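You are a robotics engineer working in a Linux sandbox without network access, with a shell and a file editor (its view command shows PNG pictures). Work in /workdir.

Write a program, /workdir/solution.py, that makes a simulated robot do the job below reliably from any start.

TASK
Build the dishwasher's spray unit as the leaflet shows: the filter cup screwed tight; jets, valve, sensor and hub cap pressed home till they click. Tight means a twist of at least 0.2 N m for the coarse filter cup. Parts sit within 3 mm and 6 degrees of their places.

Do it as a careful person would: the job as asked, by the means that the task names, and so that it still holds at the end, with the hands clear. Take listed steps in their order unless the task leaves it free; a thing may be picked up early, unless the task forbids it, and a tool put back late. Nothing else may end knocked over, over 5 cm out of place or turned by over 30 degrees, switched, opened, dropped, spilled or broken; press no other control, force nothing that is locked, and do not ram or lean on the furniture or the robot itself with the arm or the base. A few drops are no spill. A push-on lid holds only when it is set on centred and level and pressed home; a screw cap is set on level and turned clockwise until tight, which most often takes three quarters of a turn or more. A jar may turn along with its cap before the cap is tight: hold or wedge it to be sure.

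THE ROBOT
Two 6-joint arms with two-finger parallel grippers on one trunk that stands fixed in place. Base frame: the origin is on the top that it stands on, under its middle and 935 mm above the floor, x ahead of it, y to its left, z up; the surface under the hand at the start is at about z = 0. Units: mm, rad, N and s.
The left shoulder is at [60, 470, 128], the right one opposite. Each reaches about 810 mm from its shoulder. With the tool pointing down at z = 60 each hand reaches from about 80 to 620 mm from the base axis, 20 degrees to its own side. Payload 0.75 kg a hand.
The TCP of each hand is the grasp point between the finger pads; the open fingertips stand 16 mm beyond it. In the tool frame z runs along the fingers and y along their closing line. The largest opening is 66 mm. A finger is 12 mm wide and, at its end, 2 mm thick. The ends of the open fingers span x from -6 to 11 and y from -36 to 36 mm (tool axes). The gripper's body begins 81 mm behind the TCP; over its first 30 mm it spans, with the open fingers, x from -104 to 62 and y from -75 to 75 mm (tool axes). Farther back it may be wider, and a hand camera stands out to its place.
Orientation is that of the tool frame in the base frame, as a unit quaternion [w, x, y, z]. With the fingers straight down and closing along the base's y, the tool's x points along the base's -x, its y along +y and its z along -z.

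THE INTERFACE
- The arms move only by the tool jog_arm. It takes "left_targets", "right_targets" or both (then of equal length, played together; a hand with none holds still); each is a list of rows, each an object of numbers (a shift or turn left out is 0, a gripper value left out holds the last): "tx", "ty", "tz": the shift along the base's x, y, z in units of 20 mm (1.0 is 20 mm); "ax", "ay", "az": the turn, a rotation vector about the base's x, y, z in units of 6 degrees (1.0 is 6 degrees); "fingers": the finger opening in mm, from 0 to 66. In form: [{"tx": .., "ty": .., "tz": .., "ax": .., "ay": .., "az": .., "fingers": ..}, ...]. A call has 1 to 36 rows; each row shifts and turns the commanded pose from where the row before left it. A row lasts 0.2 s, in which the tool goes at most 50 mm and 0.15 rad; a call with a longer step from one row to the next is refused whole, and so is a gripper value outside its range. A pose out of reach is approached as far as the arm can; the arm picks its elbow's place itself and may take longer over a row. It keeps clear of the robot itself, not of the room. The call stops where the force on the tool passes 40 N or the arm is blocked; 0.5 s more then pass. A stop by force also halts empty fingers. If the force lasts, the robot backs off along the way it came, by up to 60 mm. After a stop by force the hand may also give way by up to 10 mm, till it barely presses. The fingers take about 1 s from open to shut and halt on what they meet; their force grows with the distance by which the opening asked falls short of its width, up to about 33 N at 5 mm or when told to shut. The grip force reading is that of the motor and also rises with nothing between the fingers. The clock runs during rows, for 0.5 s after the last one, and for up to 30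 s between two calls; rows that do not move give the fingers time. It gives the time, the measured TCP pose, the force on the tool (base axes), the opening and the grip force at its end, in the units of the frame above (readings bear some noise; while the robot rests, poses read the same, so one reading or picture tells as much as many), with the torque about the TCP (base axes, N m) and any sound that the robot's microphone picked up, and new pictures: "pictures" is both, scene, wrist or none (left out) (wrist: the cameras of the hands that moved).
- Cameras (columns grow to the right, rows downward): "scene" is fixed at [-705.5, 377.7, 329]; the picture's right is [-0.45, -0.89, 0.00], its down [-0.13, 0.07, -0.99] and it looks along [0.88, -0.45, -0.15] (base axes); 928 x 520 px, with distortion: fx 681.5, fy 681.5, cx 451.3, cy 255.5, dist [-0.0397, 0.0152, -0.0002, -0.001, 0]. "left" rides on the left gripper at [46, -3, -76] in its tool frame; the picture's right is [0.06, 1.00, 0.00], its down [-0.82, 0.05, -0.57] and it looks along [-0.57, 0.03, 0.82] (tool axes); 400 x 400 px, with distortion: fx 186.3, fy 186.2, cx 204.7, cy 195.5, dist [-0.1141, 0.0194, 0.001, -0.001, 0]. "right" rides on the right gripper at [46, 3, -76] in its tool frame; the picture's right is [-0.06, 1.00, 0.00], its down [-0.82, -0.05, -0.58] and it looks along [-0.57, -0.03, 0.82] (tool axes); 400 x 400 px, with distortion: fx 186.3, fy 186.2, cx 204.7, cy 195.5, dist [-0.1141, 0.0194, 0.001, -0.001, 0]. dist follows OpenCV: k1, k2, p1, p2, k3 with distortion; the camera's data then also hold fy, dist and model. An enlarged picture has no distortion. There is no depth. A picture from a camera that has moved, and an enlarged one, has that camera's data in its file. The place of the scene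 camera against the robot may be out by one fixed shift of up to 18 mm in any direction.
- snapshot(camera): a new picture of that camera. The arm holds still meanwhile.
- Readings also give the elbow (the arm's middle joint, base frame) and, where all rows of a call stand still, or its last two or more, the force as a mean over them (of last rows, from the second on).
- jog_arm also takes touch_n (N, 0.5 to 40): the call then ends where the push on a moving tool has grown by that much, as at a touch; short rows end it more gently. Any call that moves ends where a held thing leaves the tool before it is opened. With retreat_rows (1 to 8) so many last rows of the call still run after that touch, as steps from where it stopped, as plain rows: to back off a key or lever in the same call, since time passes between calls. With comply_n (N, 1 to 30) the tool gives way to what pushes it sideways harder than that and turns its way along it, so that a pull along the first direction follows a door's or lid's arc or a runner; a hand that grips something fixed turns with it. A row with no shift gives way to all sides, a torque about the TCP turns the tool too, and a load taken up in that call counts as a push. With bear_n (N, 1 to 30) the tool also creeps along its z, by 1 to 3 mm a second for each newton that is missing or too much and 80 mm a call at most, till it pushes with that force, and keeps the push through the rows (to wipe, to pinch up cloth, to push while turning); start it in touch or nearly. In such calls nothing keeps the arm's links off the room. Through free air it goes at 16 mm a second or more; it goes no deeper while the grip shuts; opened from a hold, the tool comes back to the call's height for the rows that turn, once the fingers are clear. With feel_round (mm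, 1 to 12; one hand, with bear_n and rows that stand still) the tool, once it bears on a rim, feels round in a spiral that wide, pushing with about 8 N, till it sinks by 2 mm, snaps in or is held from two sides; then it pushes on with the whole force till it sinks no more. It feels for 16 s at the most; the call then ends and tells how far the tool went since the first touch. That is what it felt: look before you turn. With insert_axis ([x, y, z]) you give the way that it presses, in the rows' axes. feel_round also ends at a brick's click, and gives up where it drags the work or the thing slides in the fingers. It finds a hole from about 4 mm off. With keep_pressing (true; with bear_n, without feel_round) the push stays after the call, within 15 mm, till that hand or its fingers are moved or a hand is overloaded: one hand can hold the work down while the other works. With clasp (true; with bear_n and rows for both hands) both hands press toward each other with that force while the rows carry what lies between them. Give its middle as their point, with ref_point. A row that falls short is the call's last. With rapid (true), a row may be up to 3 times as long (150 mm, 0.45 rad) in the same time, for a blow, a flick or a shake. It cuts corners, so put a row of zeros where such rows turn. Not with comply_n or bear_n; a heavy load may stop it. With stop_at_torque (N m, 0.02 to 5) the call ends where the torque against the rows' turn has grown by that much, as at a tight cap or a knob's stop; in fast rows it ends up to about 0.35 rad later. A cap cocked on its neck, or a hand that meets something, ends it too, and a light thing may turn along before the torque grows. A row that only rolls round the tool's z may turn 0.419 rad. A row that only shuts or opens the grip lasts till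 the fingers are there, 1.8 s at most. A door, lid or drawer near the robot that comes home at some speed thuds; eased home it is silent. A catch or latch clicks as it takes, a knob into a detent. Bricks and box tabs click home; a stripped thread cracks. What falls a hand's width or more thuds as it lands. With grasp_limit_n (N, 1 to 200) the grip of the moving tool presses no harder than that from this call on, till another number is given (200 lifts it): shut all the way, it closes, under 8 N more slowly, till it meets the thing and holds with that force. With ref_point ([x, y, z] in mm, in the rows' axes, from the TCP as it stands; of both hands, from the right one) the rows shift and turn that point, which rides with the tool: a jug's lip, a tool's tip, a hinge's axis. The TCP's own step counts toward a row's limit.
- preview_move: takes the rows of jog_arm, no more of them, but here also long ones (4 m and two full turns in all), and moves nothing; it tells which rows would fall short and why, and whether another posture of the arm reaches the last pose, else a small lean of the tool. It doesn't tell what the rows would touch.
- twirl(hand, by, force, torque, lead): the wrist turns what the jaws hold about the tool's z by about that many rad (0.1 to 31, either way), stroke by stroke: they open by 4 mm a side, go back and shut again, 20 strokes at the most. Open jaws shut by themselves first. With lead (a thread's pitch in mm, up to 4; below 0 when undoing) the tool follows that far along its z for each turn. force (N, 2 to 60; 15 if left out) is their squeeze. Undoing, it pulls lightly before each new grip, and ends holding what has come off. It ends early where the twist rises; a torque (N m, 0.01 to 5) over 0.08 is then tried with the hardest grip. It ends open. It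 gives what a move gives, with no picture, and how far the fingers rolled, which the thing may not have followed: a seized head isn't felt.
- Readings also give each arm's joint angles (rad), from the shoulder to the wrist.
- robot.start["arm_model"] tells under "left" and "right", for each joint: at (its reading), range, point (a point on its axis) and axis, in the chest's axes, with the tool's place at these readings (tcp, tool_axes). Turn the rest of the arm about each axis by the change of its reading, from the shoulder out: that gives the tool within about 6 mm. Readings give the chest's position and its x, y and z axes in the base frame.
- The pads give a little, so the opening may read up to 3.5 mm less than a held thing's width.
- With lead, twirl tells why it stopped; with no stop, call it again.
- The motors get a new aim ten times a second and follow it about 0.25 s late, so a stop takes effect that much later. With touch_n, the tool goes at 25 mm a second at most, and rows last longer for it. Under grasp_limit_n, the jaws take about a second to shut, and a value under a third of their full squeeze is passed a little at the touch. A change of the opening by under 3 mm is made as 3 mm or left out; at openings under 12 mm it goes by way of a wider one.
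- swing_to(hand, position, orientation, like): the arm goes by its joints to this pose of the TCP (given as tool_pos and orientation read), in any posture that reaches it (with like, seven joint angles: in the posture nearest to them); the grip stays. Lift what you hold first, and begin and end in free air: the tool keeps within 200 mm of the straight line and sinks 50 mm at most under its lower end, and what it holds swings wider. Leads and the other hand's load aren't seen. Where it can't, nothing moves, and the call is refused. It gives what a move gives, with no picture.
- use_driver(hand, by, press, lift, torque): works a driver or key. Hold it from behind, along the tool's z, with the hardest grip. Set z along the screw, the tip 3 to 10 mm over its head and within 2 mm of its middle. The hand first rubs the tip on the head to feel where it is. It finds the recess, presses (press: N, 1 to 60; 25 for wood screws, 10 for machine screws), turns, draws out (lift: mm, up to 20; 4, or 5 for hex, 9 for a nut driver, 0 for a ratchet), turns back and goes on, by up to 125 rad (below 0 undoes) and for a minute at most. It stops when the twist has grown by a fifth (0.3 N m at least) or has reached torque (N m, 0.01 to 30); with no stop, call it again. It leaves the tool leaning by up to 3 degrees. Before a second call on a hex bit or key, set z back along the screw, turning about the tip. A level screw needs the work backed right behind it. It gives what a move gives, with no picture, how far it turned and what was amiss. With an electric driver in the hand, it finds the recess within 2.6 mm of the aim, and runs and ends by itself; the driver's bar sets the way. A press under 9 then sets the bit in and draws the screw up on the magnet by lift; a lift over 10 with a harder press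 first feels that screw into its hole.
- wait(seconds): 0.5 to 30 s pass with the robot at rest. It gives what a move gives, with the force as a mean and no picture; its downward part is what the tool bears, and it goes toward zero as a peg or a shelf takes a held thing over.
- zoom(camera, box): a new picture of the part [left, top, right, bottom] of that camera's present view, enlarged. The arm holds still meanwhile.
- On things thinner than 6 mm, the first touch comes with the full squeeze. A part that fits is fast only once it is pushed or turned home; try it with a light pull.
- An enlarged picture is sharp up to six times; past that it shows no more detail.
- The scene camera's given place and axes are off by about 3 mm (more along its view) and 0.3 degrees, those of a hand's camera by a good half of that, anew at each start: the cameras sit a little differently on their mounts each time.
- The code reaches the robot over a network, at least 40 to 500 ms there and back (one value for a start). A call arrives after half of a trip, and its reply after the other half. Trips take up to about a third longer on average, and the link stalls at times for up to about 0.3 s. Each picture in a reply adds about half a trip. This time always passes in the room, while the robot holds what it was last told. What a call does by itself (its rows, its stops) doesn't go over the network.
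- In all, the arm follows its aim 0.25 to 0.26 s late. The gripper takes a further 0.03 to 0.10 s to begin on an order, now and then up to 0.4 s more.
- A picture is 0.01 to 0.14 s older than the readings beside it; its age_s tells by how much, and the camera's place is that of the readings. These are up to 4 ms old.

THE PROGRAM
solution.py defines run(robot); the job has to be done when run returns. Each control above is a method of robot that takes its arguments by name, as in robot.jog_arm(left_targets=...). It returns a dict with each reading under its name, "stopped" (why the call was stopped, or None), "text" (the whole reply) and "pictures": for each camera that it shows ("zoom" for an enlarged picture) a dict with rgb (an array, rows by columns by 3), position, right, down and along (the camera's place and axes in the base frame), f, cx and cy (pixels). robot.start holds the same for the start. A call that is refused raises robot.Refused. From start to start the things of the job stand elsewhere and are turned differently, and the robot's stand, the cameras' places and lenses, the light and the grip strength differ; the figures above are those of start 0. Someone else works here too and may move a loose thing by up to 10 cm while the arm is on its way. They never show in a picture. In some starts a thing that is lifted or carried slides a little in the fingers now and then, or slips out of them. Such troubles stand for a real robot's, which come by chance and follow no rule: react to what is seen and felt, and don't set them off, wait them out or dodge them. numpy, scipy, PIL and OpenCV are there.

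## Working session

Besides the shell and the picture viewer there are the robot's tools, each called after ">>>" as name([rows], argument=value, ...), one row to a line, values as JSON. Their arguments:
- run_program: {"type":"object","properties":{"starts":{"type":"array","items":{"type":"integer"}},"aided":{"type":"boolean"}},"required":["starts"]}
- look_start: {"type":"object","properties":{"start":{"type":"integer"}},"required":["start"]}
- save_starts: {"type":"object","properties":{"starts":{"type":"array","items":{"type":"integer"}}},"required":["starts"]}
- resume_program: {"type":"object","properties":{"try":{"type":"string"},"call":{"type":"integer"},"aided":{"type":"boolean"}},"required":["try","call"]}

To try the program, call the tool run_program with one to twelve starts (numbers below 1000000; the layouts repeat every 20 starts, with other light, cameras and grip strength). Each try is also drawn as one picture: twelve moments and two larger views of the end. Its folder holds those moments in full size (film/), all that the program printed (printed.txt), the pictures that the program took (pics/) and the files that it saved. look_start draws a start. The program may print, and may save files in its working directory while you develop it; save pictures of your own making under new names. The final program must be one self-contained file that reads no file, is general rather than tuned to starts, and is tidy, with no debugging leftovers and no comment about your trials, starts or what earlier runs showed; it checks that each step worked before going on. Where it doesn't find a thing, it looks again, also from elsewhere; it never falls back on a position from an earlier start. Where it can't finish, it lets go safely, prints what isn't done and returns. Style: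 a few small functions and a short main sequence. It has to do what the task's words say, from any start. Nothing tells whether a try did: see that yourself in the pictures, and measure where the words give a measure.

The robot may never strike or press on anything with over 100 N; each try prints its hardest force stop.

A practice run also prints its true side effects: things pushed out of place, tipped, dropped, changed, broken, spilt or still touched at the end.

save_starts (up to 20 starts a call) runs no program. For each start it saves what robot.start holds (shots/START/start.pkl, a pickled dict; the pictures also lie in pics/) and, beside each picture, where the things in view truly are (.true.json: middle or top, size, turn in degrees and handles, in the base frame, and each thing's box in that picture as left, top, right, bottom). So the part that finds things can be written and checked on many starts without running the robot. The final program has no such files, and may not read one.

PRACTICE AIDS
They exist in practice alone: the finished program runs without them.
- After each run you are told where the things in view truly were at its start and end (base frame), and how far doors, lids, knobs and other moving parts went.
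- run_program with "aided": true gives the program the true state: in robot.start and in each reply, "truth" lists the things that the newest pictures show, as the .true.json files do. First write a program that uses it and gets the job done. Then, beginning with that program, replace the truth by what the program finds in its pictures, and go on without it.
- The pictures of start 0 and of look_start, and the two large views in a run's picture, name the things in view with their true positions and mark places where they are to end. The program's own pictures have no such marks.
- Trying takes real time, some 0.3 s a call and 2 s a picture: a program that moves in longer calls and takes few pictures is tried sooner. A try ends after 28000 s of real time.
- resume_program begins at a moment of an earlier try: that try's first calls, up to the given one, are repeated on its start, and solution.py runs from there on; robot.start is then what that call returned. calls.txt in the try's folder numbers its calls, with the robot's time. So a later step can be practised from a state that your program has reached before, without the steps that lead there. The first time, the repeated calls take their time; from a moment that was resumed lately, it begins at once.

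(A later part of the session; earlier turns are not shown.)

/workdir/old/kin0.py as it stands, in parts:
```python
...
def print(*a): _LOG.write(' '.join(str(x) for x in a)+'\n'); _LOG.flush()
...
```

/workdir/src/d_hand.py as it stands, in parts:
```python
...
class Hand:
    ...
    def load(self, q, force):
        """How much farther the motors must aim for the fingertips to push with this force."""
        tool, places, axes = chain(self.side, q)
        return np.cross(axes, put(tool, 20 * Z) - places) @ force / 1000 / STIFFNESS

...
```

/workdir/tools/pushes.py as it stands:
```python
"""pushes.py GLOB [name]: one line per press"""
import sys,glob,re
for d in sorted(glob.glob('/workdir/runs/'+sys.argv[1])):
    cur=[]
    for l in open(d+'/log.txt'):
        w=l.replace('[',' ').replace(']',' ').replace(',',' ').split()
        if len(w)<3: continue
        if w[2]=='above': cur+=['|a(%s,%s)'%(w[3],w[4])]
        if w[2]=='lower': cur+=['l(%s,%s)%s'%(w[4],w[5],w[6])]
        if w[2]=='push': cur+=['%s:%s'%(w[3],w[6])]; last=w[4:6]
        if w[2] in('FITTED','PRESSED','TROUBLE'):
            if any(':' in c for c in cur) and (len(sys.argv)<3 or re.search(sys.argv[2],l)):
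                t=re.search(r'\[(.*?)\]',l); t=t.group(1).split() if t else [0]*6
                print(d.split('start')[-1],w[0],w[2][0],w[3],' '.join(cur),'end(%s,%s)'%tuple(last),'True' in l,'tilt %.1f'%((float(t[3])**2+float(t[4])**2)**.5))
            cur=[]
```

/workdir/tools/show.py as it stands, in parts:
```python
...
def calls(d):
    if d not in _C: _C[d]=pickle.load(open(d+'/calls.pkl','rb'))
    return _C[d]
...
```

>>> run_program(starts=[36,37,38,39,40,41,42,43,44,45,46,47])

```text
start 36: the program ran to its end; ended at 1578 s after 809 calls; force stops 0; side effects: none; picture: runs/028_start36/film.png
truly, at the start (base frame, mm): dishwasher sump middle [250.0, -99.0, 67.0], turned -101.0 degrees; fine filter tube middle [398.0, -200.0, 23.0], turned -72.0 degrees; flat strainer middle [376.0, -472.0, 10.0], turned -87.0 degrees; hub seal middle [382.0, 191.0, 4.0], turned -66.0 degrees; bearing ring middle [270.0, -293.0, 5.0], turned 105.0 degrees; bare spray arm middle [503.0, -278.0, 9.0], turned -89.0 degrees; thrust ring middle [427.0, -75.0, 4.0], turned -98.0 degrees; drain check valve middle [220.0, 96.0, 12.0], turned -97.0 degrees; water sensor middle [348.0, 67.0, 10.0], turned 12.0 degrees; coarse filter cup middle [239.0, -370.0, 26.0], turned 88.0 degrees; wash jet middle [300.0, 94.0, 7.0], turned -175.0 degrees; wash jet middle [343.0, 373.0, 7.0], turned 121.0 degrees; wash jet middle [226.0, 205.0, 7.0], turned 89.0 degrees; drive jet middle [305.0, 220.0, 7.0], turned -86.0 degrees; wash jet middle [356.0, 317.0, 7.0], turned 60.0 degrees; wash jet middle [317.0, 170.0, 7.0], turned -53.0 degrees
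truly, at the end (base frame, mm): dishwasher sump middle [250.0, -99.0, 67.0], turned -101.0 degrees; fine filter tube middle [242.0, -155.0, 35.0], turned -61.0 degrees; flat strainer middle [251.0, -116.0, 55.0], turned -101.0 degrees; hub seal middle [258.0, -75.0, 86.0], turned -146.0 degrees; bearing ring middle [258.0, -75.0, 95.0], turned 120.0 degrees; bare spray arm middle [258.0, -75.0, 109.0], turned 78.0 degrees; thrust ring middle [258.0, -75.0, 122.0], turned 49.0 degrees; drain check valve middle [236.0, -6.0, 57.0], turned -110.0 degrees; water sensor middle [316.0, -21.0, 59.0], turned 80.0 degrees; coarse filter cup middle [242.0, -156.0, 47.0], turned -66.0 degrees; wash jet middle [241.0, -159.0, 123.0], turned 20.0 degrees; wash jet middle [248.0, -124.0, 123.0], turned -13.0 degrees; wash jet middle [275.0, 8.0, 123.0], turned -169.0 degrees; drive jet middle [227.0, -227.0, 123.0], turned -69.0 degrees; wash jet middle [268.0, -26.0, 123.0], turned 175.0 degrees; wash jet middle [234.0, -193.0, 123.0], turned 114.0 degrees
The spray unit is built.

start 37: the program ran to its end; ended at 1887 s after 930 calls; force stops 0; side effects: none; picture: runs/028_start37/film.png
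truly, at the start (base frame, mm): dishwasher sump middle [269.0, -121.0, 67.0], turned -75.0 degrees; fine filter tube middle [299.0, -302.0, 23.0], turned -68.0 degrees; flat strainer middle [397.0, -462.0, 10.0], turned 178.0 degrees; hub seal middle [392.0, 43.0, 4.0], turned -176.0 degrees; bearing ring middle [249.0, -469.0, 5.0], turned -88.0 degrees; bare spray arm middle [495.0, -204.0, 9.0], turned -85.0 degrees; thrust ring middle [335.0, 44.0, 4.0], turned 4.0 degrees; drain check valve middle [229.0, 120.0, 12.0], turned -74.0 degrees; water sensor middle [282.0, 61.0, 10.0], turned -134.0 degrees; coarse filter cup middle [243.0, -394.0, 35.0], turned -67.0 degrees; wash jet middle [266.0, 127.0, 7.0], turned 0.0 degrees; wash jet middle [260.0, 330.0, 7.0], turned 119.0 degrees; wash jet middle [166.0, 46.0, 7.0], turned 101.0 degrees; drive jet middle [372.0, 94.0, 7.0], turned 151.0 degrees; wash jet middle [245.0, 173.0, 7.0], turned 60.0 degrees; wash jet middle [396.0, 144.0, 7.0], turned 60.0 degrees
truly, at the end (base frame, mm): dishwasher sump middle [269.0, -122.0, 67.0], turned -75.0 degrees; fine filter tube middle [286.0, -175.0, 35.0], turned -54.0 degrees; flat strainer middle [276.0, -137.0, 55.0], turned -76.0 degrees; hub seal middle [266.0, -97.0, 86.0], turned -7.0 degrees; bearing ring middle [266.0, -96.0, 95.0], turned -26.0 degrees; bare spray arm middle [266.0, -97.0, 109.0], turned -77.0 degrees; thrust ring middle [266.0, -97.0, 122.0], turned 39.0 degrees; drain check valve middle [215.0, -43.0, 57.0], turned -83.0 degrees; water sensor middle [294.0, -23.0, 59.0], turned 169.0 degrees; coarse filter cup middle [286.0, -176.0, 47.0], turned -21.0 degrees; wash jet middle [254.0, -48.0, 123.0], turned 72.0 degrees; wash jet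 middle [277.0, -146.0, 123.0], turned -78.0 degrees; wash jet middle [293.0, -214.0, 123.0], turned 24.0 degrees; drive jet middle [230.0, 54.0, 122.0], turned -162.0 degrees; wash jet middle [246.0, -14.0, 122.0], turned -180.0 degrees; wash jet middle [238.0, 20.0, 122.0], turned -88.0 degrees
The spray unit is built.

start 38: the program ran to its end; ended at 2316 s after 942 calls; force stops 0; side effects: none; picture: runs/028_start38/film.png
truly, at the start (base frame, mm): dishwasher sump middle [254.0, -106.0, 67.0], turned 94.0 degrees; fine filter tube middle [429.0, -207.0, 23.0], turned -168.0 degrees; flat strainer middle [394.0, -451.0, 10.0], turned -81.0 degrees; hub seal middle [248.0, 184.0, 4.0], turned 30.0 degrees; bearing ring middle [449.0, -327.0, 5.0], turned 101.0 degrees; bare spray arm middle [527.0, -232.0, 9.0], turned -85.0 degrees; thrust ring middle [287.0, -269.0, 4.0], turned -133.0 degrees; drain check valve middle [225.0, 118.0, 12.0], turned -84.0 degrees; water sensor middle [368.0, 170.0, 10.0], turned 63.0 degrees; coarse filter cup middle [237.0, -423.0, 35.0], turned -88.0 degrees; wash jet middle [414.0, 318.0, 7.0], turned -62.0 degrees; wash jet middle [405.0, -15.0, 7.0], turned -178.0 degrees; wash jet middle [391.0, 56.0, 7.0], turned -37.0 degrees; drive jet middle [306.0, 158.0, 7.0], turned -1.0 degrees; wash jet middle [379.0, 251.0, 7.0], turned -56.0 degrees; wash jet middle [318.0, 47.0, 7.0], turned 104.0 degrees
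truly, at the end (base frame, mm): dishwasher sump middle [252.0, -106.0, 67.0], turned 95.0 degrees; fine filter tube middle [244.0, -50.0, 35.0], turned -139.0 degrees; flat strainer middle [246.0, -90.0, 55.0], turned 95.0 degrees; hub seal middle [250.0, -131.0, 86.0], turned 168.0 degrees; bearing ring middle [251.0, -132.0, 95.0], turned 127.0 degrees; bare spray arm middle [251.0, -132.0, 109.0], turned -83.0 degrees; thrust ring middle [251.0, -131.0, 122.0], turned -155.0 degrees; drain check valve middle [292.0, -192.0, 57.0], turned 79.0 degrees; water sensor middle [210.0, -200.0, 59.0], turned 105.0 degrees; coarse filter cup middle [243.0, -50.0, 47.0], turned -38.0 degrees; wash jet middle [261.0, -216.0, 123.0], turned 66.0 degrees; wash jet middle [266.0, -251.0, 123.0], turned 17.0 degrees; wash jet middle [244.0, -82.0, 123.0], turned 163.0 degrees; drive jet middle [231.0, 22.0, 123.0], turned -174.0 degrees; wash jet middle [235.0, -12.0, 123.0], turned -20.0 degrees; wash jet middle [240.0, -47.0, 123.0], turned 175.0 degrees
The spray unit is built.

start 39: the program ran to its end; ended at 2048 s after 978 calls; force stops 0; side effects: none; picture: runs/028_start39/film.png
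truly, at the start (base frame, mm): dishwasher sump middle [300.0, -115.0, 67.0], turned -90.0 degrees; fine filter tube middle [257.0, -278.0, 23.0], turned 152.0 degrees; flat strainer middle [393.0, -428.0, 10.0], turned -85.0 degrees; hub seal middle [396.0, 284.0, 4.0], turned 57.0 degrees; bearing ring middle [293.0, -452.0, 5.0], turned -84.0 degrees; bare spray arm middle [511.0, -212.0, 9.0], turned -94.0 degrees; thrust ring middle [419.0, -176.0, 4.0], turned -102.0 degrees; drain check valve middle [225.0, 67.0, 12.0], turned -112.0 degrees; water sensor middle [253.0, 234.0, 10.0], turned 115.0 degrees; coarse filter cup middle [231.0, -344.0, 26.0], turned 117.0 degrees; wash jet middle [164.0, -106.0, 7.0], turned -163.0 degrees; wash jet middle [342.0, 187.0, 7.0], turned 113.0 degrees; wash jet middle [363.0, 344.0, 7.0], turned -154.0 degrees; drive jet middle [359.0, 34.0, 7.0], turned 2.0 degrees; wash jet middle [335.0, 134.0, 7.0], turned -108.0 degrees; wash jet middle [412.0, 193.0, 7.0], turned -42.0 degrees
truly, at the end (base frame, mm): dishwasher sump middle [299.0, -115.0, 67.0], turned -90.0 degrees; fine filter tube middle [302.0, -172.0, 35.0], turned 151.0 degrees; flat strainer middle [302.0, -132.0, 55.0], turned -91.0 degrees; bare spray arm middle [303.0, -91.0, 109.0], turned -91.0 degrees; thrust ring middle [303.0, -91.0, 122.0], turned -79.0 degrees; drain check valve middle [267.0, -26.0, 58.0], turned -143.0 degrees; water sensor middle [349.0, -27.0, 59.0], turned 169.0 degrees; coarse filter cup middle [302.0, -172.0, 47.0], turned -53.0 degrees; wash jet middle [301.0, -211.0, 123.0], turned 123.0 degrees; wash jet middle [302.0, -176.0, 123.0], turned 146.0 degrees; wash jet middle [302.0, -141.0, 123.0], turned 169.0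 degrees; drive jet middle [301.0, -246.0, 123.0], turned -11.0 degrees; wash jet middle [304.0, 29.0, 123.0], turned -117.0 degrees; wash jet middle [304.0, -6.0, 123.0], turned -145.0 degrees; wash jet middle [303.0, -41.0, 123.0], turned 179.0 degrees; drive jet middle [304.0, 64.0, 123.0], turned -125.0 degrees
The spray unit is built.

start 40: the program ran to its end; ended at 1002 s after 596 calls; force stops 0; side effects: none; picture: runs/028_start40/film.png
truly, at the start (base frame, mm): dishwasher sump middle [299.0, -115.0, 67.0], turned -90.0 degrees; fine filter tube middle [248.0, -315.0, 23.0], turned -54.0 degrees; flat strainer middle [395.0, -461.0, 10.0], turned -94.0 degrees; hub seal middle [365.0, 116.0, 4.0], turned 113.0 degrees; bearing ring middle [234.0, -484.0, 5.0], turned -91.0 degrees; bare spray arm middle [502.0, -278.0, 9.0], turned -89.0 degrees; thrust ring middle [425.0, -157.0, 4.0], turned -156.0 degrees; drain check valve middle [221.0, 86.0, 12.0], turned -88.0 degrees; water sensor middle [265.0, 218.0, 10.0], turned 98.0 degrees; coarse filter cup middle [248.0, -417.0, 26.0], turned -49.0 degrees; wash jet middle [112.0, -98.0, 7.0], turned 74.0 degrees; wash jet middle [304.0, 330.0, 7.0], turned 71.0 degrees; wash jet middle [366.0, 53.0, 7.0], turned -7.0 degrees; drive jet middle [293.0, 36.0, 7.0], turned -87.0 degrees; wash jet middle [365.0, 199.0, 7.0], turned -37.0 degrees; wash jet middle [262.0, 76.0, 7.0], turned -105.0 degrees
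truly, at the end (base frame, mm): dishwasher sump middle [295.0, -117.0, 67.0], turned -92.0 degrees; fine filter tube middle [296.0, -174.0, 35.0], turned -55.0 degrees; flat strainer middle [298.0, -135.0, 55.0], turned -92.0 degrees; hub seal middle [300.0, -93.0, 124.0], turned -2.0 degrees; bearing ring middle [234.0, -484.0, 5.0], turned -91.0 degrees; bare spray arm middle [502.0, -278.0, 9.0], turned -89.0 degrees; thrust ring middle [425.0, -157.0, 4.0], turned -156.0 degrees; drain check valve middle [266.0, -27.0, 57.0], turned -90.0 degrees; water sensor middle [348.0, -30.0, 59.0], turned 161.0 degrees; coarse filter cup middle [297.0, -175.0, 47.0], turned 11.0 degrees; wash jet middle [112.0, -98.0, 7.0], turned 74.0 degrees; wash jet middle [304.0, 330.0, 7.0], turned 71.0 degrees; wash jet middle [366.0, 53.0, 7.0], turned -7.0 degrees; drive jet middle [293.0, 36.0, 7.0], turned -87.0 degrees; wash jet middle [365.0, 199.0, 7.0], turned -37.0 degrees; wash jet middle [262.0, 76.0, 7.0], turned -105.0 degrees
Not done: hub seal, bearing ring, spray arm, thrust ring, hub cap, wash jet, wash jet, wash jet, wash jet, wash jet, wash jet, drive jet, drive jet

start 41: the program ran to its end; ended at 1909 s after 909 calls; force stops 0; side effects: none; picture: runs/028_start41/film.png
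truly, at the start (base frame, mm): dishwasher sump middle [252.0, -54.0, 67.0], turned -178.0 degrees; fine filter tube middle [410.0, -244.0, 23.0], turned -7.0 degrees; flat strainer middle [393.0, -444.0, 10.0], turned -89.0 degrees; hub seal middle [402.0, -65.0, 4.0], turned -161.0 degrees; bearing ring middle [238.0, -473.0, 5.0], turned -75.0 degrees; bare spray arm middle [503.0, -229.0, 9.0], turned -88.0 degrees; thrust ring middle [245.0, -202.0, 4.0], turned -140.0 degrees; drain check valve middle [220.0, 76.0, 12.0], turned -95.0 degrees; water sensor middle [317.0, 128.0, 10.0], turned 142.0 degrees; coarse filter cup middle [259.0, -327.0, 26.0], turned 80.0 degrees; wash jet middle [66.0, 32.0, 7.0], turned -75.0 degrees; wash jet middle [387.0, 64.0, 7.0], turned 77.0 degrees; wash jet middle [182.0, 125.0, 7.0], turned 135.0 degrees; drive jet middle [296.0, 57.0, 7.0], turned 160.0 degrees; wash jet middle [380.0, 207.0, 7.0], turned -58.0 degrees; wash jet middle [372.0, 148.0, 7.0], turned 143.0 degrees
truly, at the end (base frame, mm): dishwasher sump middle [251.0, -55.0, 67.0], turned -177.0 degrees; fine filter tube middle [195.0, -61.0, 35.0], turned 20.0 degrees; flat strainer middle [234.0, -60.0, 55.0], turned -177.0 degrees; hub seal middle [276.0, -58.0, 86.0], turned -150.0 degrees; bearing ring middle [276.0, -57.0, 95.0], turned -3.0 degrees; bare spray arm middle [276.0, -57.0, 109.0], turned 4.0 degrees; thrust ring middle [276.0, -57.0, 122.0], turned -113.0 degrees; drain check valve middle [338.0, -18.0, 57.0], turned 23.0 degrees; water sensor middle [342.0, -99.0, 59.0], turned 101.0 degrees; coarse filter cup middle [194.0, -61.0, 47.0], turned 163.0 degrees; wash jet middle [326.0, -54.0, 123.0], turned 135.0 degrees; wash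 jet middle [226.0, -61.0, 122.0], turned 152.0 degrees; wash jet middle [396.0, -49.0, 123.0], turned -62.0 degrees; drive jet middle [431.0, -46.0, 123.0], turned 110.0 degrees; wash jet middle [361.0, -51.0, 123.0], turned 115.0 degrees; wash jet middle [156.0, -66.0, 122.0], turned 56.0 degrees
The spray unit is built.

start 42: the program ran to its end; ended at 887 s after 480 calls; force stops 0; side effects: none; picture: runs/028_start42/film.png
truly, at the start (base frame, mm): dishwasher sump middle [253.0, -112.0, 67.0], turned -135.0 degrees; fine filter tube middle [257.0, -306.0, 23.0], turned -59.0 degrees; flat strainer middle [394.0, -422.0, 10.0], turned -91.0 degrees; hub seal middle [366.0, 104.0, 4.0], turned -3.0 degrees; bearing ring middle [243.0, -488.0, 5.0], turned -92.0 degrees; bare spray arm middle [499.0, -223.0, 9.0], turned -89.0 degrees; drain check valve middle [228.0, 69.0, 12.0], turned -97.0 degrees; water sensor middle [431.0, -135.0, 10.0], turned -44.0 degrees; coarse filter cup middle [287.0, -403.0, 35.0], turned -90.0 degrees; wash jet middle [256.0, 174.0, 7.0], turned -62.0 degrees; wash jet middle [352.0, 323.0, 7.0], turned -7.0 degrees; drive jet middle [356.0, 154.0, 7.0], turned 81.0 degrees; wash jet middle [274.0, 360.0, 7.0], turned 5.0 degrees; wash jet middle [275.0, 103.0, 7.0], turned 48.0 degrees; wash jet middle [312.0, 238.0, 7.0], turned -93.0 degrees; drive jet middle [393.0, 283.0, 7.0], turned -96.0 degrees
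truly, at the end (base frame, mm): dishwasher sump middle [253.0, -112.0, 67.0], turned -135.0 degrees; fine filter tube middle [216.0, -155.0, 35.0], turned -36.0 degrees; flat strainer middle [244.0, -125.0, 55.0], turned -135.0 degrees; hub seal middle [274.0, -97.0, 136.0], turned -86.0 degrees; bearing ring middle [243.0, -488.0, 5.0], turned -92.0 degrees; bare spray arm middle [499.0, -223.0, 9.0], turned -89.0 degrees; thrust ring middle [496.0, -468.0, 4.0], turned 159.0 degrees; drain check valve middle [293.0, -26.0, 57.0], turned -99.0 degrees; water sensor middle [351.0, -83.0, 59.0], turned -31.0 degrees; coarse filter cup middle [216.0, -155.0, 47.0], turned -43.0 degrees; wash jet middle [256.0, 174.0, 7.0], turned -62.0 degrees; wash jet middle [352.0, 323.0, 7.0], turned -7.0 degrees; wash jet middle [122.0, 295.0, 7.0], turned -153.0 degrees; wash jet middle [274.0, 360.0, 7.0], turned 5.0 degrees; wash jet middle [275.0, 103.0, 7.0], turned 48.0 degrees; wash jet middle [312.0, 238.0, 7.0], turned -93.0 degrees
truly, parts that move: island plate cabinet top drawer slides from 0 (shut) to 450 (open) mm: 0 at the start, 0 to 0 on the way, 0 at the end; island pot cabinet upper drawer slides from 0 (shut) to 450 (open) mm: 0 at the start, 0 to 0 on the way, 0 at the end
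Not done: hub seal, bearing ring, spray arm, thrust ring, hub cap, wash jet, wash jet, wash jet, wash jet, wash jet, wash jet, drive jet, drive jet

start 43: the program ran to its end; ended at 1903 s after 978 calls; force stops 0; side effects: none; picture: runs/028_start43/film.png
truly, at the start (base frame, mm): dishwasher sump middle [294.0, -103.0, 67.0], turned 127.0 degrees; fine filter tube middle [236.0, -299.0, 23.0], turned 176.0 degrees; flat strainer middle [389.0, -432.0, 10.0], turned -87.0 degrees; hub seal middle [252.0, 237.0, 4.0], turned 28.0 degrees; bearing ring middle [230.0, -397.0, 5.0], turned -81.0 degrees; bare spray arm middle [493.0, -230.0, 9.0], turned -91.0 degrees; thrust ring middle [311.0, -285.0, 4.0], turned -99.0 degrees; drain check valve middle [230.0, 63.0, 12.0], turned -95.0 degrees; water sensor middle [303.0, 141.0, 10.0], turned 40.0 degrees; coarse filter cup middle [417.0, -307.0, 26.0], turned -81.0 degrees; wash jet middle [454.0, -33.0, 7.0], turned -9.0 degrees; wash jet middle [351.0, 157.0, 7.0], turned 60.0 degrees; wash jet middle [275.0, 314.0, 7.0], turned 7.0 degrees; drive jet middle [254.0, 115.0, 7.0], turned -118.0 degrees; wash jet middle [399.0, 61.0, 7.0], turned -83.0 degrees; wash jet middle [307.0, 183.0, 7.0], turned 0.0 degrees
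truly, at the end (base frame, mm): dishwasher sump middle [294.0, -103.0, 67.0], turned 127.0 degrees; fine filter tube middle [256.0, -59.0, 35.0], turned -146.0 degrees; flat strainer middle [280.0, -91.0, 55.0], turned 128.0 degrees; hub seal middle [306.0, -124.0, 86.0], turned -161.0 degrees; bearing ring middle [307.0, -125.0, 95.0], turned -111.0 degrees; bare spray arm middle [306.0, -125.0, 109.0], turned -54.0 degrees; thrust ring middle [306.0, -125.0, 122.0], turned 71.0 degrees; drain check valve middle [374.0, -154.0, 57.0], turned -126.0 degrees; water sensor middle [308.0, -204.0, 59.0], turned -16.0 degrees; coarse filter cup middle [257.0, -60.0, 47.0], turned 1.0 degrees; wash jet middle [377.0, -222.0, 122.0], turned -15.0 degrees; wash jet middle [236.0, -28.0, 123.0], turned 176.0 degrees; wash jet middle [336.0, -166.0, 122.0], turned -17.0 degrees; drive jet middle [216.0, 1.0, 123.0], turned 42.0 degrees; wash jet middle [277.0, -84.0, 123.0], turned 97.0 degrees; wash jet middle [257.0, -56.0, 123.0], turned 47.0 degrees
The spray unit is built.

start 44: the program ran to its end; ended at 1854 s after 875 calls; force stops 0; side effects: none; picture: runs/028_start44/film.png
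truly, at the start (base frame, mm): dishwasher sump middle [274.0, -114.0, 67.0], turned -89.0 degrees; fine filter tube middle [416.0, -303.0, 23.0], turned 115.0 degrees; flat strainer middle [406.0, -478.0, 10.0], turned -80.0 degrees; hub seal middle [336.0, 255.0, 4.0], turned 172.0 degrees; bearing ring middle [235.0, -463.0, 5.0], turned -86.0 degrees; bare spray arm middle [523.0, -258.0, 9.0], turned -91.0 degrees; thrust ring middle [346.0, -311.0, 4.0], turned 73.0 degrees; drain check valve middle [226.0, 105.0, 12.0], turned -76.0 degrees; water sensor middle [352.0, 73.0, 10.0], turned 177.0 degrees; coarse filter cup middle [265.0, -348.0, 26.0], turned 51.0 degrees; wash jet middle [462.0, -41.0, 7.0], turned 11.0 degrees; wash jet middle [306.0, 66.0, 7.0], turned 115.0 degrees; wash jet middle [275.0, 104.0, 7.0], turned -6.0 degrees; drive jet middle [304.0, 173.0, 7.0], turned 19.0 degrees; wash jet middle [343.0, 163.0, 7.0], turned 65.0 degrees; wash jet middle [457.0, -158.0, 7.0], turned 140.0 degrees
truly, at the end (base frame, mm): dishwasher sump middle [272.0, -114.0, 67.0], turned -89.0 degrees; fine filter tube middle [277.0, -171.0, 35.0], turned 139.0 degrees; flat strainer middle [276.0, -131.0, 55.0], turned -89.0 degrees; bare spray arm middle [275.0, -89.0, 109.0], turned -90.0 degrees; thrust ring middle [275.0, -89.0, 122.0], turned 141.0 degrees; drain check valve middle [238.0, -25.0, 57.0], turned -75.0 degrees; water sensor middle [320.0, -24.0, 59.0], turned 145.0 degrees; coarse filter cup middle [276.0, -171.0, 47.0], turned -79.0 degrees; wash jet middle [275.0, -209.0, 123.0], turned 13.0 degrees; wash jet middle [275.0, -139.0, 123.0], turned -164.0 degrees; wash jet middle [276.0, -39.0, 123.0], turned 141.0 degrees;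 drive jet middle [276.0, 66.0, 123.0], turned 34.0 degrees; wash jet middle [276.0, 31.0, 123.0], turned 169.0 degrees; wash jet middle [275.0, -174.0, 123.0], turned -1.0 degrees; wash jet middle [276.0, -4.0, 123.0], turned -169.0 degrees; drive jet middle [274.0, -244.0, 123.0], turned 24.0 degrees
The spray unit is built.

start 45: the program ran to its end; ended at 1947 s after 836 calls; force stops 0; side effects: none; picture: runs/028_start45/film.png
truly, at the start (base frame, mm): dishwasher sump middle [289.0, -125.0, 67.0], turned -17.0 degrees; fine filter tube middle [277.0, -278.0, 23.0], turned -89.0 degrees; flat strainer middle [389.0, -432.0, 10.0], turned -87.0 degrees; hub seal middle [376.0, 69.0, 4.0], turned -6.0 degrees; bearing ring middle [233.0, -474.0, 5.0], turned -93.0 degrees; bare spray arm middle [495.0, -239.0, 9.0], turned -92.0 degrees; thrust ring middle [411.0, -287.0, 4.0], turned 108.0 degrees; drain check valve middle [229.0, 42.0, 12.0], turned -88.0 degrees; water sensor middle [283.0, 35.0, 10.0], turned 134.0 degrees; coarse filter cup middle [287.0, -383.0, 26.0], turned 15.0 degrees; wash jet middle [413.0, 13.0, 7.0], turned 112.0 degrees; wash jet middle [354.0, 142.0, 7.0], turned -108.0 degrees; wash jet middle [287.0, 186.0, 7.0], turned 77.0 degrees; drive jet middle [334.0, 325.0, 7.0], turned -169.0 degrees; wash jet middle [346.0, 228.0, 7.0], turned 124.0 degrees; wash jet middle [347.0, 188.0, 7.0], turned 119.0 degrees
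truly, at the end (base frame, mm): dishwasher sump middle [289.0, -127.0, 67.0], turned -17.0 degrees; fine filter tube middle [344.0, -140.0, 35.0], turned -106.0 degrees; flat strainer middle [306.0, -129.0, 55.0], turned -18.0 degrees; hub seal middle [266.0, -115.0, 86.0], turned -136.0 degrees; bearing ring middle [266.0, -116.0, 95.0], turned -44.0 degrees; bare spray arm middle [266.0, -116.0, 109.0], turned 161.0 degrees; thrust ring middle [266.0, -116.0, 122.0], turned 134.0 degrees; drain check valve middle [194.0, -131.0, 57.0], turned -106.0 degrees; water sensor middle [219.0, -53.0, 59.0], turned 153.0 degrees; coarse filter cup middle [344.0, -141.0, 47.0], turned -13.0 degrees; wash jet middle [314.0, -132.0, 123.0], turned -49.0 degrees; wash jet middle [153.0, -76.0, 123.0], turned 63.0 degrees; wash jet middle [186.0, -88.0, 123.0], turned 49.0 degrees; drive jet middle [413.0, -167.0, 123.0], turned -52.0 degrees; wash jet middle [347.0, -144.0, 123.0], turned -27.0 degrees; wash jet middle [219.0, -99.0, 123.0], turned 71.0 degrees
The spray unit is built.

start 46: the program ran to its end; ended at 2085 s after 1031 calls; force stops 0; side effects: none; picture: runs/028_start46/film.png
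truly, at the start (base frame, mm): dishwasher sump middle [247.0, -92.0, 67.0], turned 43.0 degrees; fine filter tube middle [334.0, -267.0, 23.0], turned -86.0 degrees; flat strainer middle [385.0, -433.0, 10.0], turned -92.0 degrees; hub seal middle [309.0, 125.0, 4.0], turned 90.0 degrees; bearing ring middle [241.0, -468.0, 5.0], turned -67.0 degrees; bare spray arm middle [492.0, -197.0, 9.0], turned -91.0 degrees; thrust ring middle [429.0, -219.0, 4.0], turned 166.0 degrees; drain check valve middle [223.0, 87.0, 12.0], turned -89.0 degrees; water sensor middle [330.0, 199.0, 10.0], turned -123.0 degrees; coarse filter cup middle [245.0, -375.0, 26.0], turned 112.0 degrees; wash jet middle [307.0, 306.0, 7.0], turned 34.0 degrees; wash jet middle [407.0, 15.0, 7.0], turned 28.0 degrees; wash jet middle [385.0, 104.0, 7.0], turned 6.0 degrees; drive jet middle [263.0, 165.0, 7.0], turned 160.0 degrees; wash jet middle [265.0, 83.0, 7.0], turned 23.0 degrees; wash jet middle [407.0, -59.0, 7.0], turned -6.0 degrees
truly, at the end (base frame, mm): dishwasher sump middle [248.0, -105.0, 67.0], turned 46.0 degrees; fine filter tube middle [284.0, -61.0, 35.0], turned -63.0 degrees; flat strainer middle [257.0, -90.0, 55.0], turned 46.0 degrees; hub seal middle [228.0, -120.0, 86.0], turned 92.0 degrees; bearing ring middle [228.0, -121.0, 95.0], turned 22.0 degrees; bare spray arm middle [228.0, -121.0, 109.0], turned -134.0 degrees; thrust ring middle [228.0, -121.0, 122.0], turned -172.0 degrees; drain check valve middle [210.0, -192.0, 57.0], turned 47.0 degrees; water sensor middle [150.0, -135.0, 59.0], turned 103.0 degrees; coarse filter cup middle [285.0, -62.0, 47.0], turned -146.0 degrees; wash jet middle [193.0, -157.0, 122.0], turned 136.0 degrees; wash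 jet middle [263.0, -85.0, 123.0], turned 104.0 degrees; drive jet middle [336.0, -10.0, 123.0], turned 91.0 degrees; wash jet middle [311.0, -35.0, 123.0], turned 67.0 degrees; wash jet middle [287.0, -60.0, 123.0], turned -168.0 degrees; wash jet middle [168.0, -182.0, 122.0], turned 121.0 degrees
The spray unit is built.

start 47: the program ran to its end; ended at 2159 s after 1118 calls; force stops 0; side effects: none; picture: runs/028_start47/film.png
truly, at the start (base frame, mm): dishwasher sump middle [291.0, -112.0, 67.0], turned -89.0 degrees; fine filter tube middle [320.0, -272.0, 23.0], turned 104.0 degrees; flat strainer middle [423.0, -473.0, 10.0], turned -94.0 degrees; hub seal middle [357.0, 60.0, 4.0], turned -21.0 degrees; bearing ring middle [235.0, -466.0, 5.0], turned -100.0 degrees; bare spray arm middle [495.0, -205.0, 9.0], turned -91.0 degrees; thrust ring middle [412.0, -265.0, 4.0], turned -80.0 degrees; drain check valve middle [229.0, 87.0, 12.0], turned -96.0 degrees; water sensor middle [293.0, 100.0, 10.0], turned -64.0 degrees; coarse filter cup middle [226.0, -375.0, 26.0], turned 163.0 degrees; wash jet middle [98.0, -76.0, 7.0], turned 136.0 degrees; wash jet middle [314.0, 249.0, 7.0], turned -175.0 degrees; wash jet middle [300.0, 56.0, 7.0], turned 162.0 degrees; drive jet middle [379.0, 144.0, 7.0], turned -127.0 degrees; wash jet middle [322.0, 206.0, 7.0], turned -61.0 degrees; wash jet middle [324.0, 154.0, 7.0], turned 90.0 degrees
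truly, at the end (base frame, mm): dishwasher sump middle [291.0, -112.0, 67.0], turned -89.0 degrees; fine filter tube middle [295.0, -170.0, 35.0], turned 107.0 degrees; flat strainer middle [294.0, -130.0, 55.0], turned -89.0 degrees; hub seal middle [294.0, -87.0, 86.0], turned 137.0 degrees; bearing ring middle [294.0, -87.0, 95.0], turned -30.0 degrees; bare spray arm middle [294.0, -87.0, 109.0], turned 92.0 degrees; thrust ring middle [294.0, -88.0, 122.0], turned -34.0 degrees; drain check valve middle [257.0, -24.0, 57.0], turned -99.0 degrees; water sensor middle [339.0, -23.0, 59.0], turned 177.0 degrees; coarse filter cup middle [295.0, -169.0, 47.0], turned 86.0 degrees; wash jet middle [300.0, -173.0, 123.0], turned 3.0 degrees; wash jet middle [291.0, -38.0, 123.0], turned -165.0 degrees; wash jet middle [299.0, -207.0, 123.0], turned -17.0 degrees; drive jet middle [287.0, 67.0, 123.0], turned 18.0 degrees; wash jet middle [288.0, 32.0, 123.0], turned 83.0 degrees; wash jet middle [290.0, -3.0, 123.0], turned -165.0 degrees
The spray unit is built.
```

```bash
cd /workdir; ./trb 028 70; python3 tools/pushes.py '028*' 'hub seal' | sed -E 's/\|a\([^)]*\) //' | grep -E " F |^4[02]" | cut -c1-190 | head -18; grep -h "firm" runs/028*/log.txt | awk '{print $4}' | paste -sd' '; for d in runs/028*; do grep -m1 "plan hub seal" $d/log.txt | awk '{printf "%s ",$9}'; done
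```

```text
# 028_start36  809 1577.5 END real 1890 cpu 179
# 028_start37  930 1886.6 END real 2280 cpu 263
712 the wash jet is not as it was in the fingers
# 028_start38  942 2315.8 END real 2599 cpu 246
590 the spray arm is not where it was
# 028_start39  978 2047.9 END real 2306 cpu 282
119 the valve is not where it was;208 * jog_arm stopped in row 10 (right hand): the held thing left the ;208 stopped in row 10 (right hand): the held thing left the tool; the 
# 028_start40  596 1001.9 END real 1077 cpu 124
198 stopped in row 6 (right hand): the held thing left the tool; the c;242 the fingers do not get round the filter cup;404 stopped in row 1 (left hand): the held thing left the tool; the co;443 the hub seal is not where it was;479 the hub seal is not to be found;515 the hub seal is not to be found;551 the hub seal is not to be found;589 the hub seal is not where it was
# 028_start41  909 1908.5 END real 2298 cpu 182
163 the valve is not where it was
# 028_start42  480 886.9 END real 983 cpu 109
291 stopped in row 1 (left hand): the held thing left the tool; the co;329 the hub seal is not to be found;365 the hub seal is not to be found;401 the hub seal is not to be found;437 the hub seal is not to be found;473 the hub seal is not to be found
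# 028_start43  978 1903.4 END real 2230 cpu 268
364 the bearing ring is not where it was;402 the right hand did not arrive;442 the right hand did not arrive
# 028_start44  875 1853.5 END real 2255 cpu 208
# 028_start45  836 1946.7 END real 2438 cpu 217
# 028_start46 1031 2084.9 END real 2517 cpu 209
331 stopped in row 3 (left hand): the held thing left the tool; the co;454 the bearing ring is not where it was;490 the bearing ring is not to be found
# 028_start47 1118 2158.7 END real 2696 cpu 283
210 the fingers do not get round the filter cup;221 the fingers do not get round the filter cup;225 the right hand did not arrive;677 the spray arm is not where it was;1017 stopped in row 6 (left hand): the held thing left the tool; the c
36 289 F hub l(-0.2,-0.7)50.8 3:50.5 6:50.4 9:48.3 9:47.6 12:45.7 15:40.9 15:37.4 15:33.3 15:29.4 15:25.1 15:21.5 15:18.1 15:14.5 15:10.8 15:6.9 15:3. 15:-0.1 15:-0.2 18:-0.4 21:-0.5 24:-0.5
37 289 F hub l(0.4,0.6)51.1 3:51.1 6:51.1 9:51.1 12:51.1 15:50.9 18:48. 18:47. 21:44. 21:41.3 21:39.4 24:32.3 24:25.8 24:19.6 24:13. 24:7. 24:1.5 24:-0.4 27:-1.2 30:-2.6 33:-3.2 end(0.6,-0.7
38 325 F hub l(0.8,0.1)51. 3:51.1 6:50.9 9:50.1 12:48.7 15:47.2 18:46.1 21:42.8 21:40.5 21:38.1 21:35.1 21:31.9 21:28.5 21:26. 21:24.3 24:19.8 24:16.1 24:12.9 24:9.2 24:5.1 24:0.8 24:-0.4 27
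39 389 F hub l(-0.,0.3)50.3 3:50.1 6:50.1 9:48.8 12:48.8 15:48.8 18:47.4 21:45.5 24:41.4 24:38.7 24:35.5 24:32.3 24:29.7 24:27.9 27:22.7 27:17.5 27:13.1 27:8.7 27:3.4 27:-0.1 27:-1.9 30:-2.8
41 391 F hub l(0.1,-0.1)51. 3:51. 6:50.8 9:49. 12:47. 12:46.2 15:42.3 15:38.9 15:36.2 15:32.2 15:27.6 15:24.3 15:20.5 15:16.3 15:13. 15:9. 15:5. 15:0.5 15:0.3 18:0.2 21:0.2 24:0.2 27:-1.4 30
43 323 F hub l(-0.1,0.7)50.3 3:50.3 6:50.2 9:50.1 12:47.9 12:47.8 15:43.8 15:43.6 18:36.5 18:32.7 18:28.7 18:24.4 18:20.2 18:16.9 18:13.5 18:9.7 18:6.5 18:3.9 18:0.4 18:-1. 21:-1.2 24:-1.2 2
44 312 F hub l(0.5,-0.2)49.2 3:49.2 6:48.7 9:48.2 12:47.2 15:46.3 18:44.5 21:38.7 21:33.5 21:30.9 21:28.1 21:24.9 21:20.5 21:17.1 21:13.1 21:10.6 21:8.5 21:7.4 24:-2. 24:-4.4 end(0.5,1.5) Fa
45 301 F hub l(0.2,0.2)50.7 3:50.7 6:50.7 9:50.6 12:50.4 15:50.3 18:47.8 18:47.4 21:45.2 21:43.1 21:42.3 24:38.2 24:34.9 24:31.3 24:27.6 24:23.4 24:19.6 24:15.7 24:11.9 24:7.9 24:4.3 24:0.2 
46 417 F hub l(0.4,0.7)50.4 3:50.4 6:50.4 9:50.2 12:48.7 15:47.5 18:46. 21:42.4 21:36.4 21:33.1 21:28.4 21:23.3 21:19.1 21:15. 21:11.6 21:8.4 21:5.5 21:2.8 21:-0.7 21:-0.8 24:-0.9 27:-2.3 30
47 385 F hub l(-0.2,0.5)50.5 3:50.6 6:50.5 9:50.2 12:48.3 15:44.7 15:41.6 15:39.5 15:36.4 15:31.9 15:27.8 15:24.5 15:21.5 15:18.9 15:16.2 15:13.1 15:10.1 15:6.5 15:3.5 15:0.6 15:-0.4 18:-0.6
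30.80 29.50 29.60 29.60 31.00 29.20 30.40 29.40 30.40 30.80 30.40 30.80 30.70
L18 R18 L33 L33 L33 R33 L33 L33 L18 R18 L18 R18 
```

```bash
cd /workdir && for a in "40 388 406" "42 282 292" "46 318 332"; do set -- $a; ./rg 028_start$1 $2 $3 'cand|disc|see |close |TROUBLE' 230 | sed -E 's/push ([0-9]+) \[([^ ]+ [^ ]+ [^ ]+) .*/p\1 \2/' | paste -sd'|' | cut -c1-700; done; python3 - <<'EOF'
import pickle
for r,lo,hi in (40,392,406),(42,285,293),(46,322,333):
    C=pickle.load(open('/workdir/runs/028_start%d/calls.pkl'%r,'rb')); print(r,[(n,C[n-1][2].get('left_opening'),C[n-1][2].get('left_gripper_force')) for n in range(lo,hi)])
EOF
```

```text
390 above [0.1 -0.4 -0.1 -0.2 -0.1 -0.2]|391 lower 50.00 [0.5 -0.4 50.3 -0.5 0 0.2] [2.3, -6.0, 1.7]|392 firm 31.00|393 p3 0.4 -0.4 50.3|394 p6 0.2 -0.5 50.2|395 p9 -0.1 -0.6 49.6|396 p12 0 -0.2 48.7|397 p15 -0.1 -0.3 47.6|398 p18 -0.1 0 46|399 p21 -0.1 0.1 45.8|400 p24 -0.1 0 45.6|401 p27 -0.2 2.2 41.6|402 p27 0.1 3 39.1|403 p27 0.3 8 18.3|404 * jog_arm stopped in row 1 (left hand): the held thing left the tool; the commanded pose is now the measured one stopped in row 1 (left hand): the held thing left the tool; the commanded pose is now the measured one
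282 p12 -0.7 0.4 49.9|283 p15 -1.3 1.1 46.3|284 p15 -1.6 1 45.4|285 p18 -1.8 1.4 44.9|286 p21 -1.9 1.4 44.8|287 p24 -2 1.6 44.6|288 p27 -2.2 1.9 43.5|289 p30 -2.3 1.9 43.3|290 * jog_arm stopped in row 3 (left hand): the held thing left the tool; the commanded pose is now the measured one stopped in row 3 (left hand): the held thing left the tool; the commanded pose is now the measured one|291 * jog_arm stopped in row 1 (left hand): the held thing left the tool; the commanded pose is now the measured one stopped in row 1 (left hand): the held thing left the tool; the commanded pose is now the measured one
318 firm 30.40|319 p3 0.5 0.3 49.5|320 p6 0.6 0.3 49.5|321 p9 0.8 0.3 49.5|322 p12 1.2 0.6 48.7|323 p15 1 0.9 47.3|324 p18 1.1 1.3 45.1|325 p18 1.2 1.3 44.9|326 p21 1.3 1.3 44.8|327 p24 1.3 1.3 44.5|328 p27 1.1 1.3 44|329 p30 1.3 2.1 39.2|330 * jog_arm stopped in row 3 (left hand): the held thing left the tool; the commanded pose is now the measured one stopped in row 3 (left hand): the held thing left the tool; the commanded pose is now the measured one|331 * jog_arm stopped in row 3 (left hand): the held thing left the tool; the commanded pose is now the measured one stopped in row 3 (left hand): the held thing left the tool; the commanded pose is now the measured one
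40 [(392, 31.0, 30.4), (393, 31.0, 30.4), (394, 31.0, 30.3), (395, 31.0, 30.6), (396, 31.0, 30.6), (397, 31.0, 31.0), (398, 31.0, 30.5), (399, 31.0, 31.1), (400, 31.0, 30.4), (401, 31.3, 31.7), (402, 31.0, 30.9), (403, 26.1, 3.2), (404, 0.0, 24.7), (405, 0.0, 25.2)]
42 [(285, 29.6, 28.8), (286, 29.6, 29.1), (287, 29.6, 29.1), (288, 29.6, 28.4), (289, 29.6, 28.2), (290, 0.0, 25.9), (291, 0.0, 25.9), (292, 0.0, 25.7)]
46 [(322, 30.8, 32.6), (323, 30.8, 32.6), (324, 30.6, 32.3), (325, 30.6, 32.1), (326, 30.6, 31.9), (327, 30.6, 31.8), (328, 30.4, 31.6), (329, 30.4, 31.7), (330, 10.4, 32.7), (331, 0.0, 24.5), (332, 0.0, 24.9)]
```

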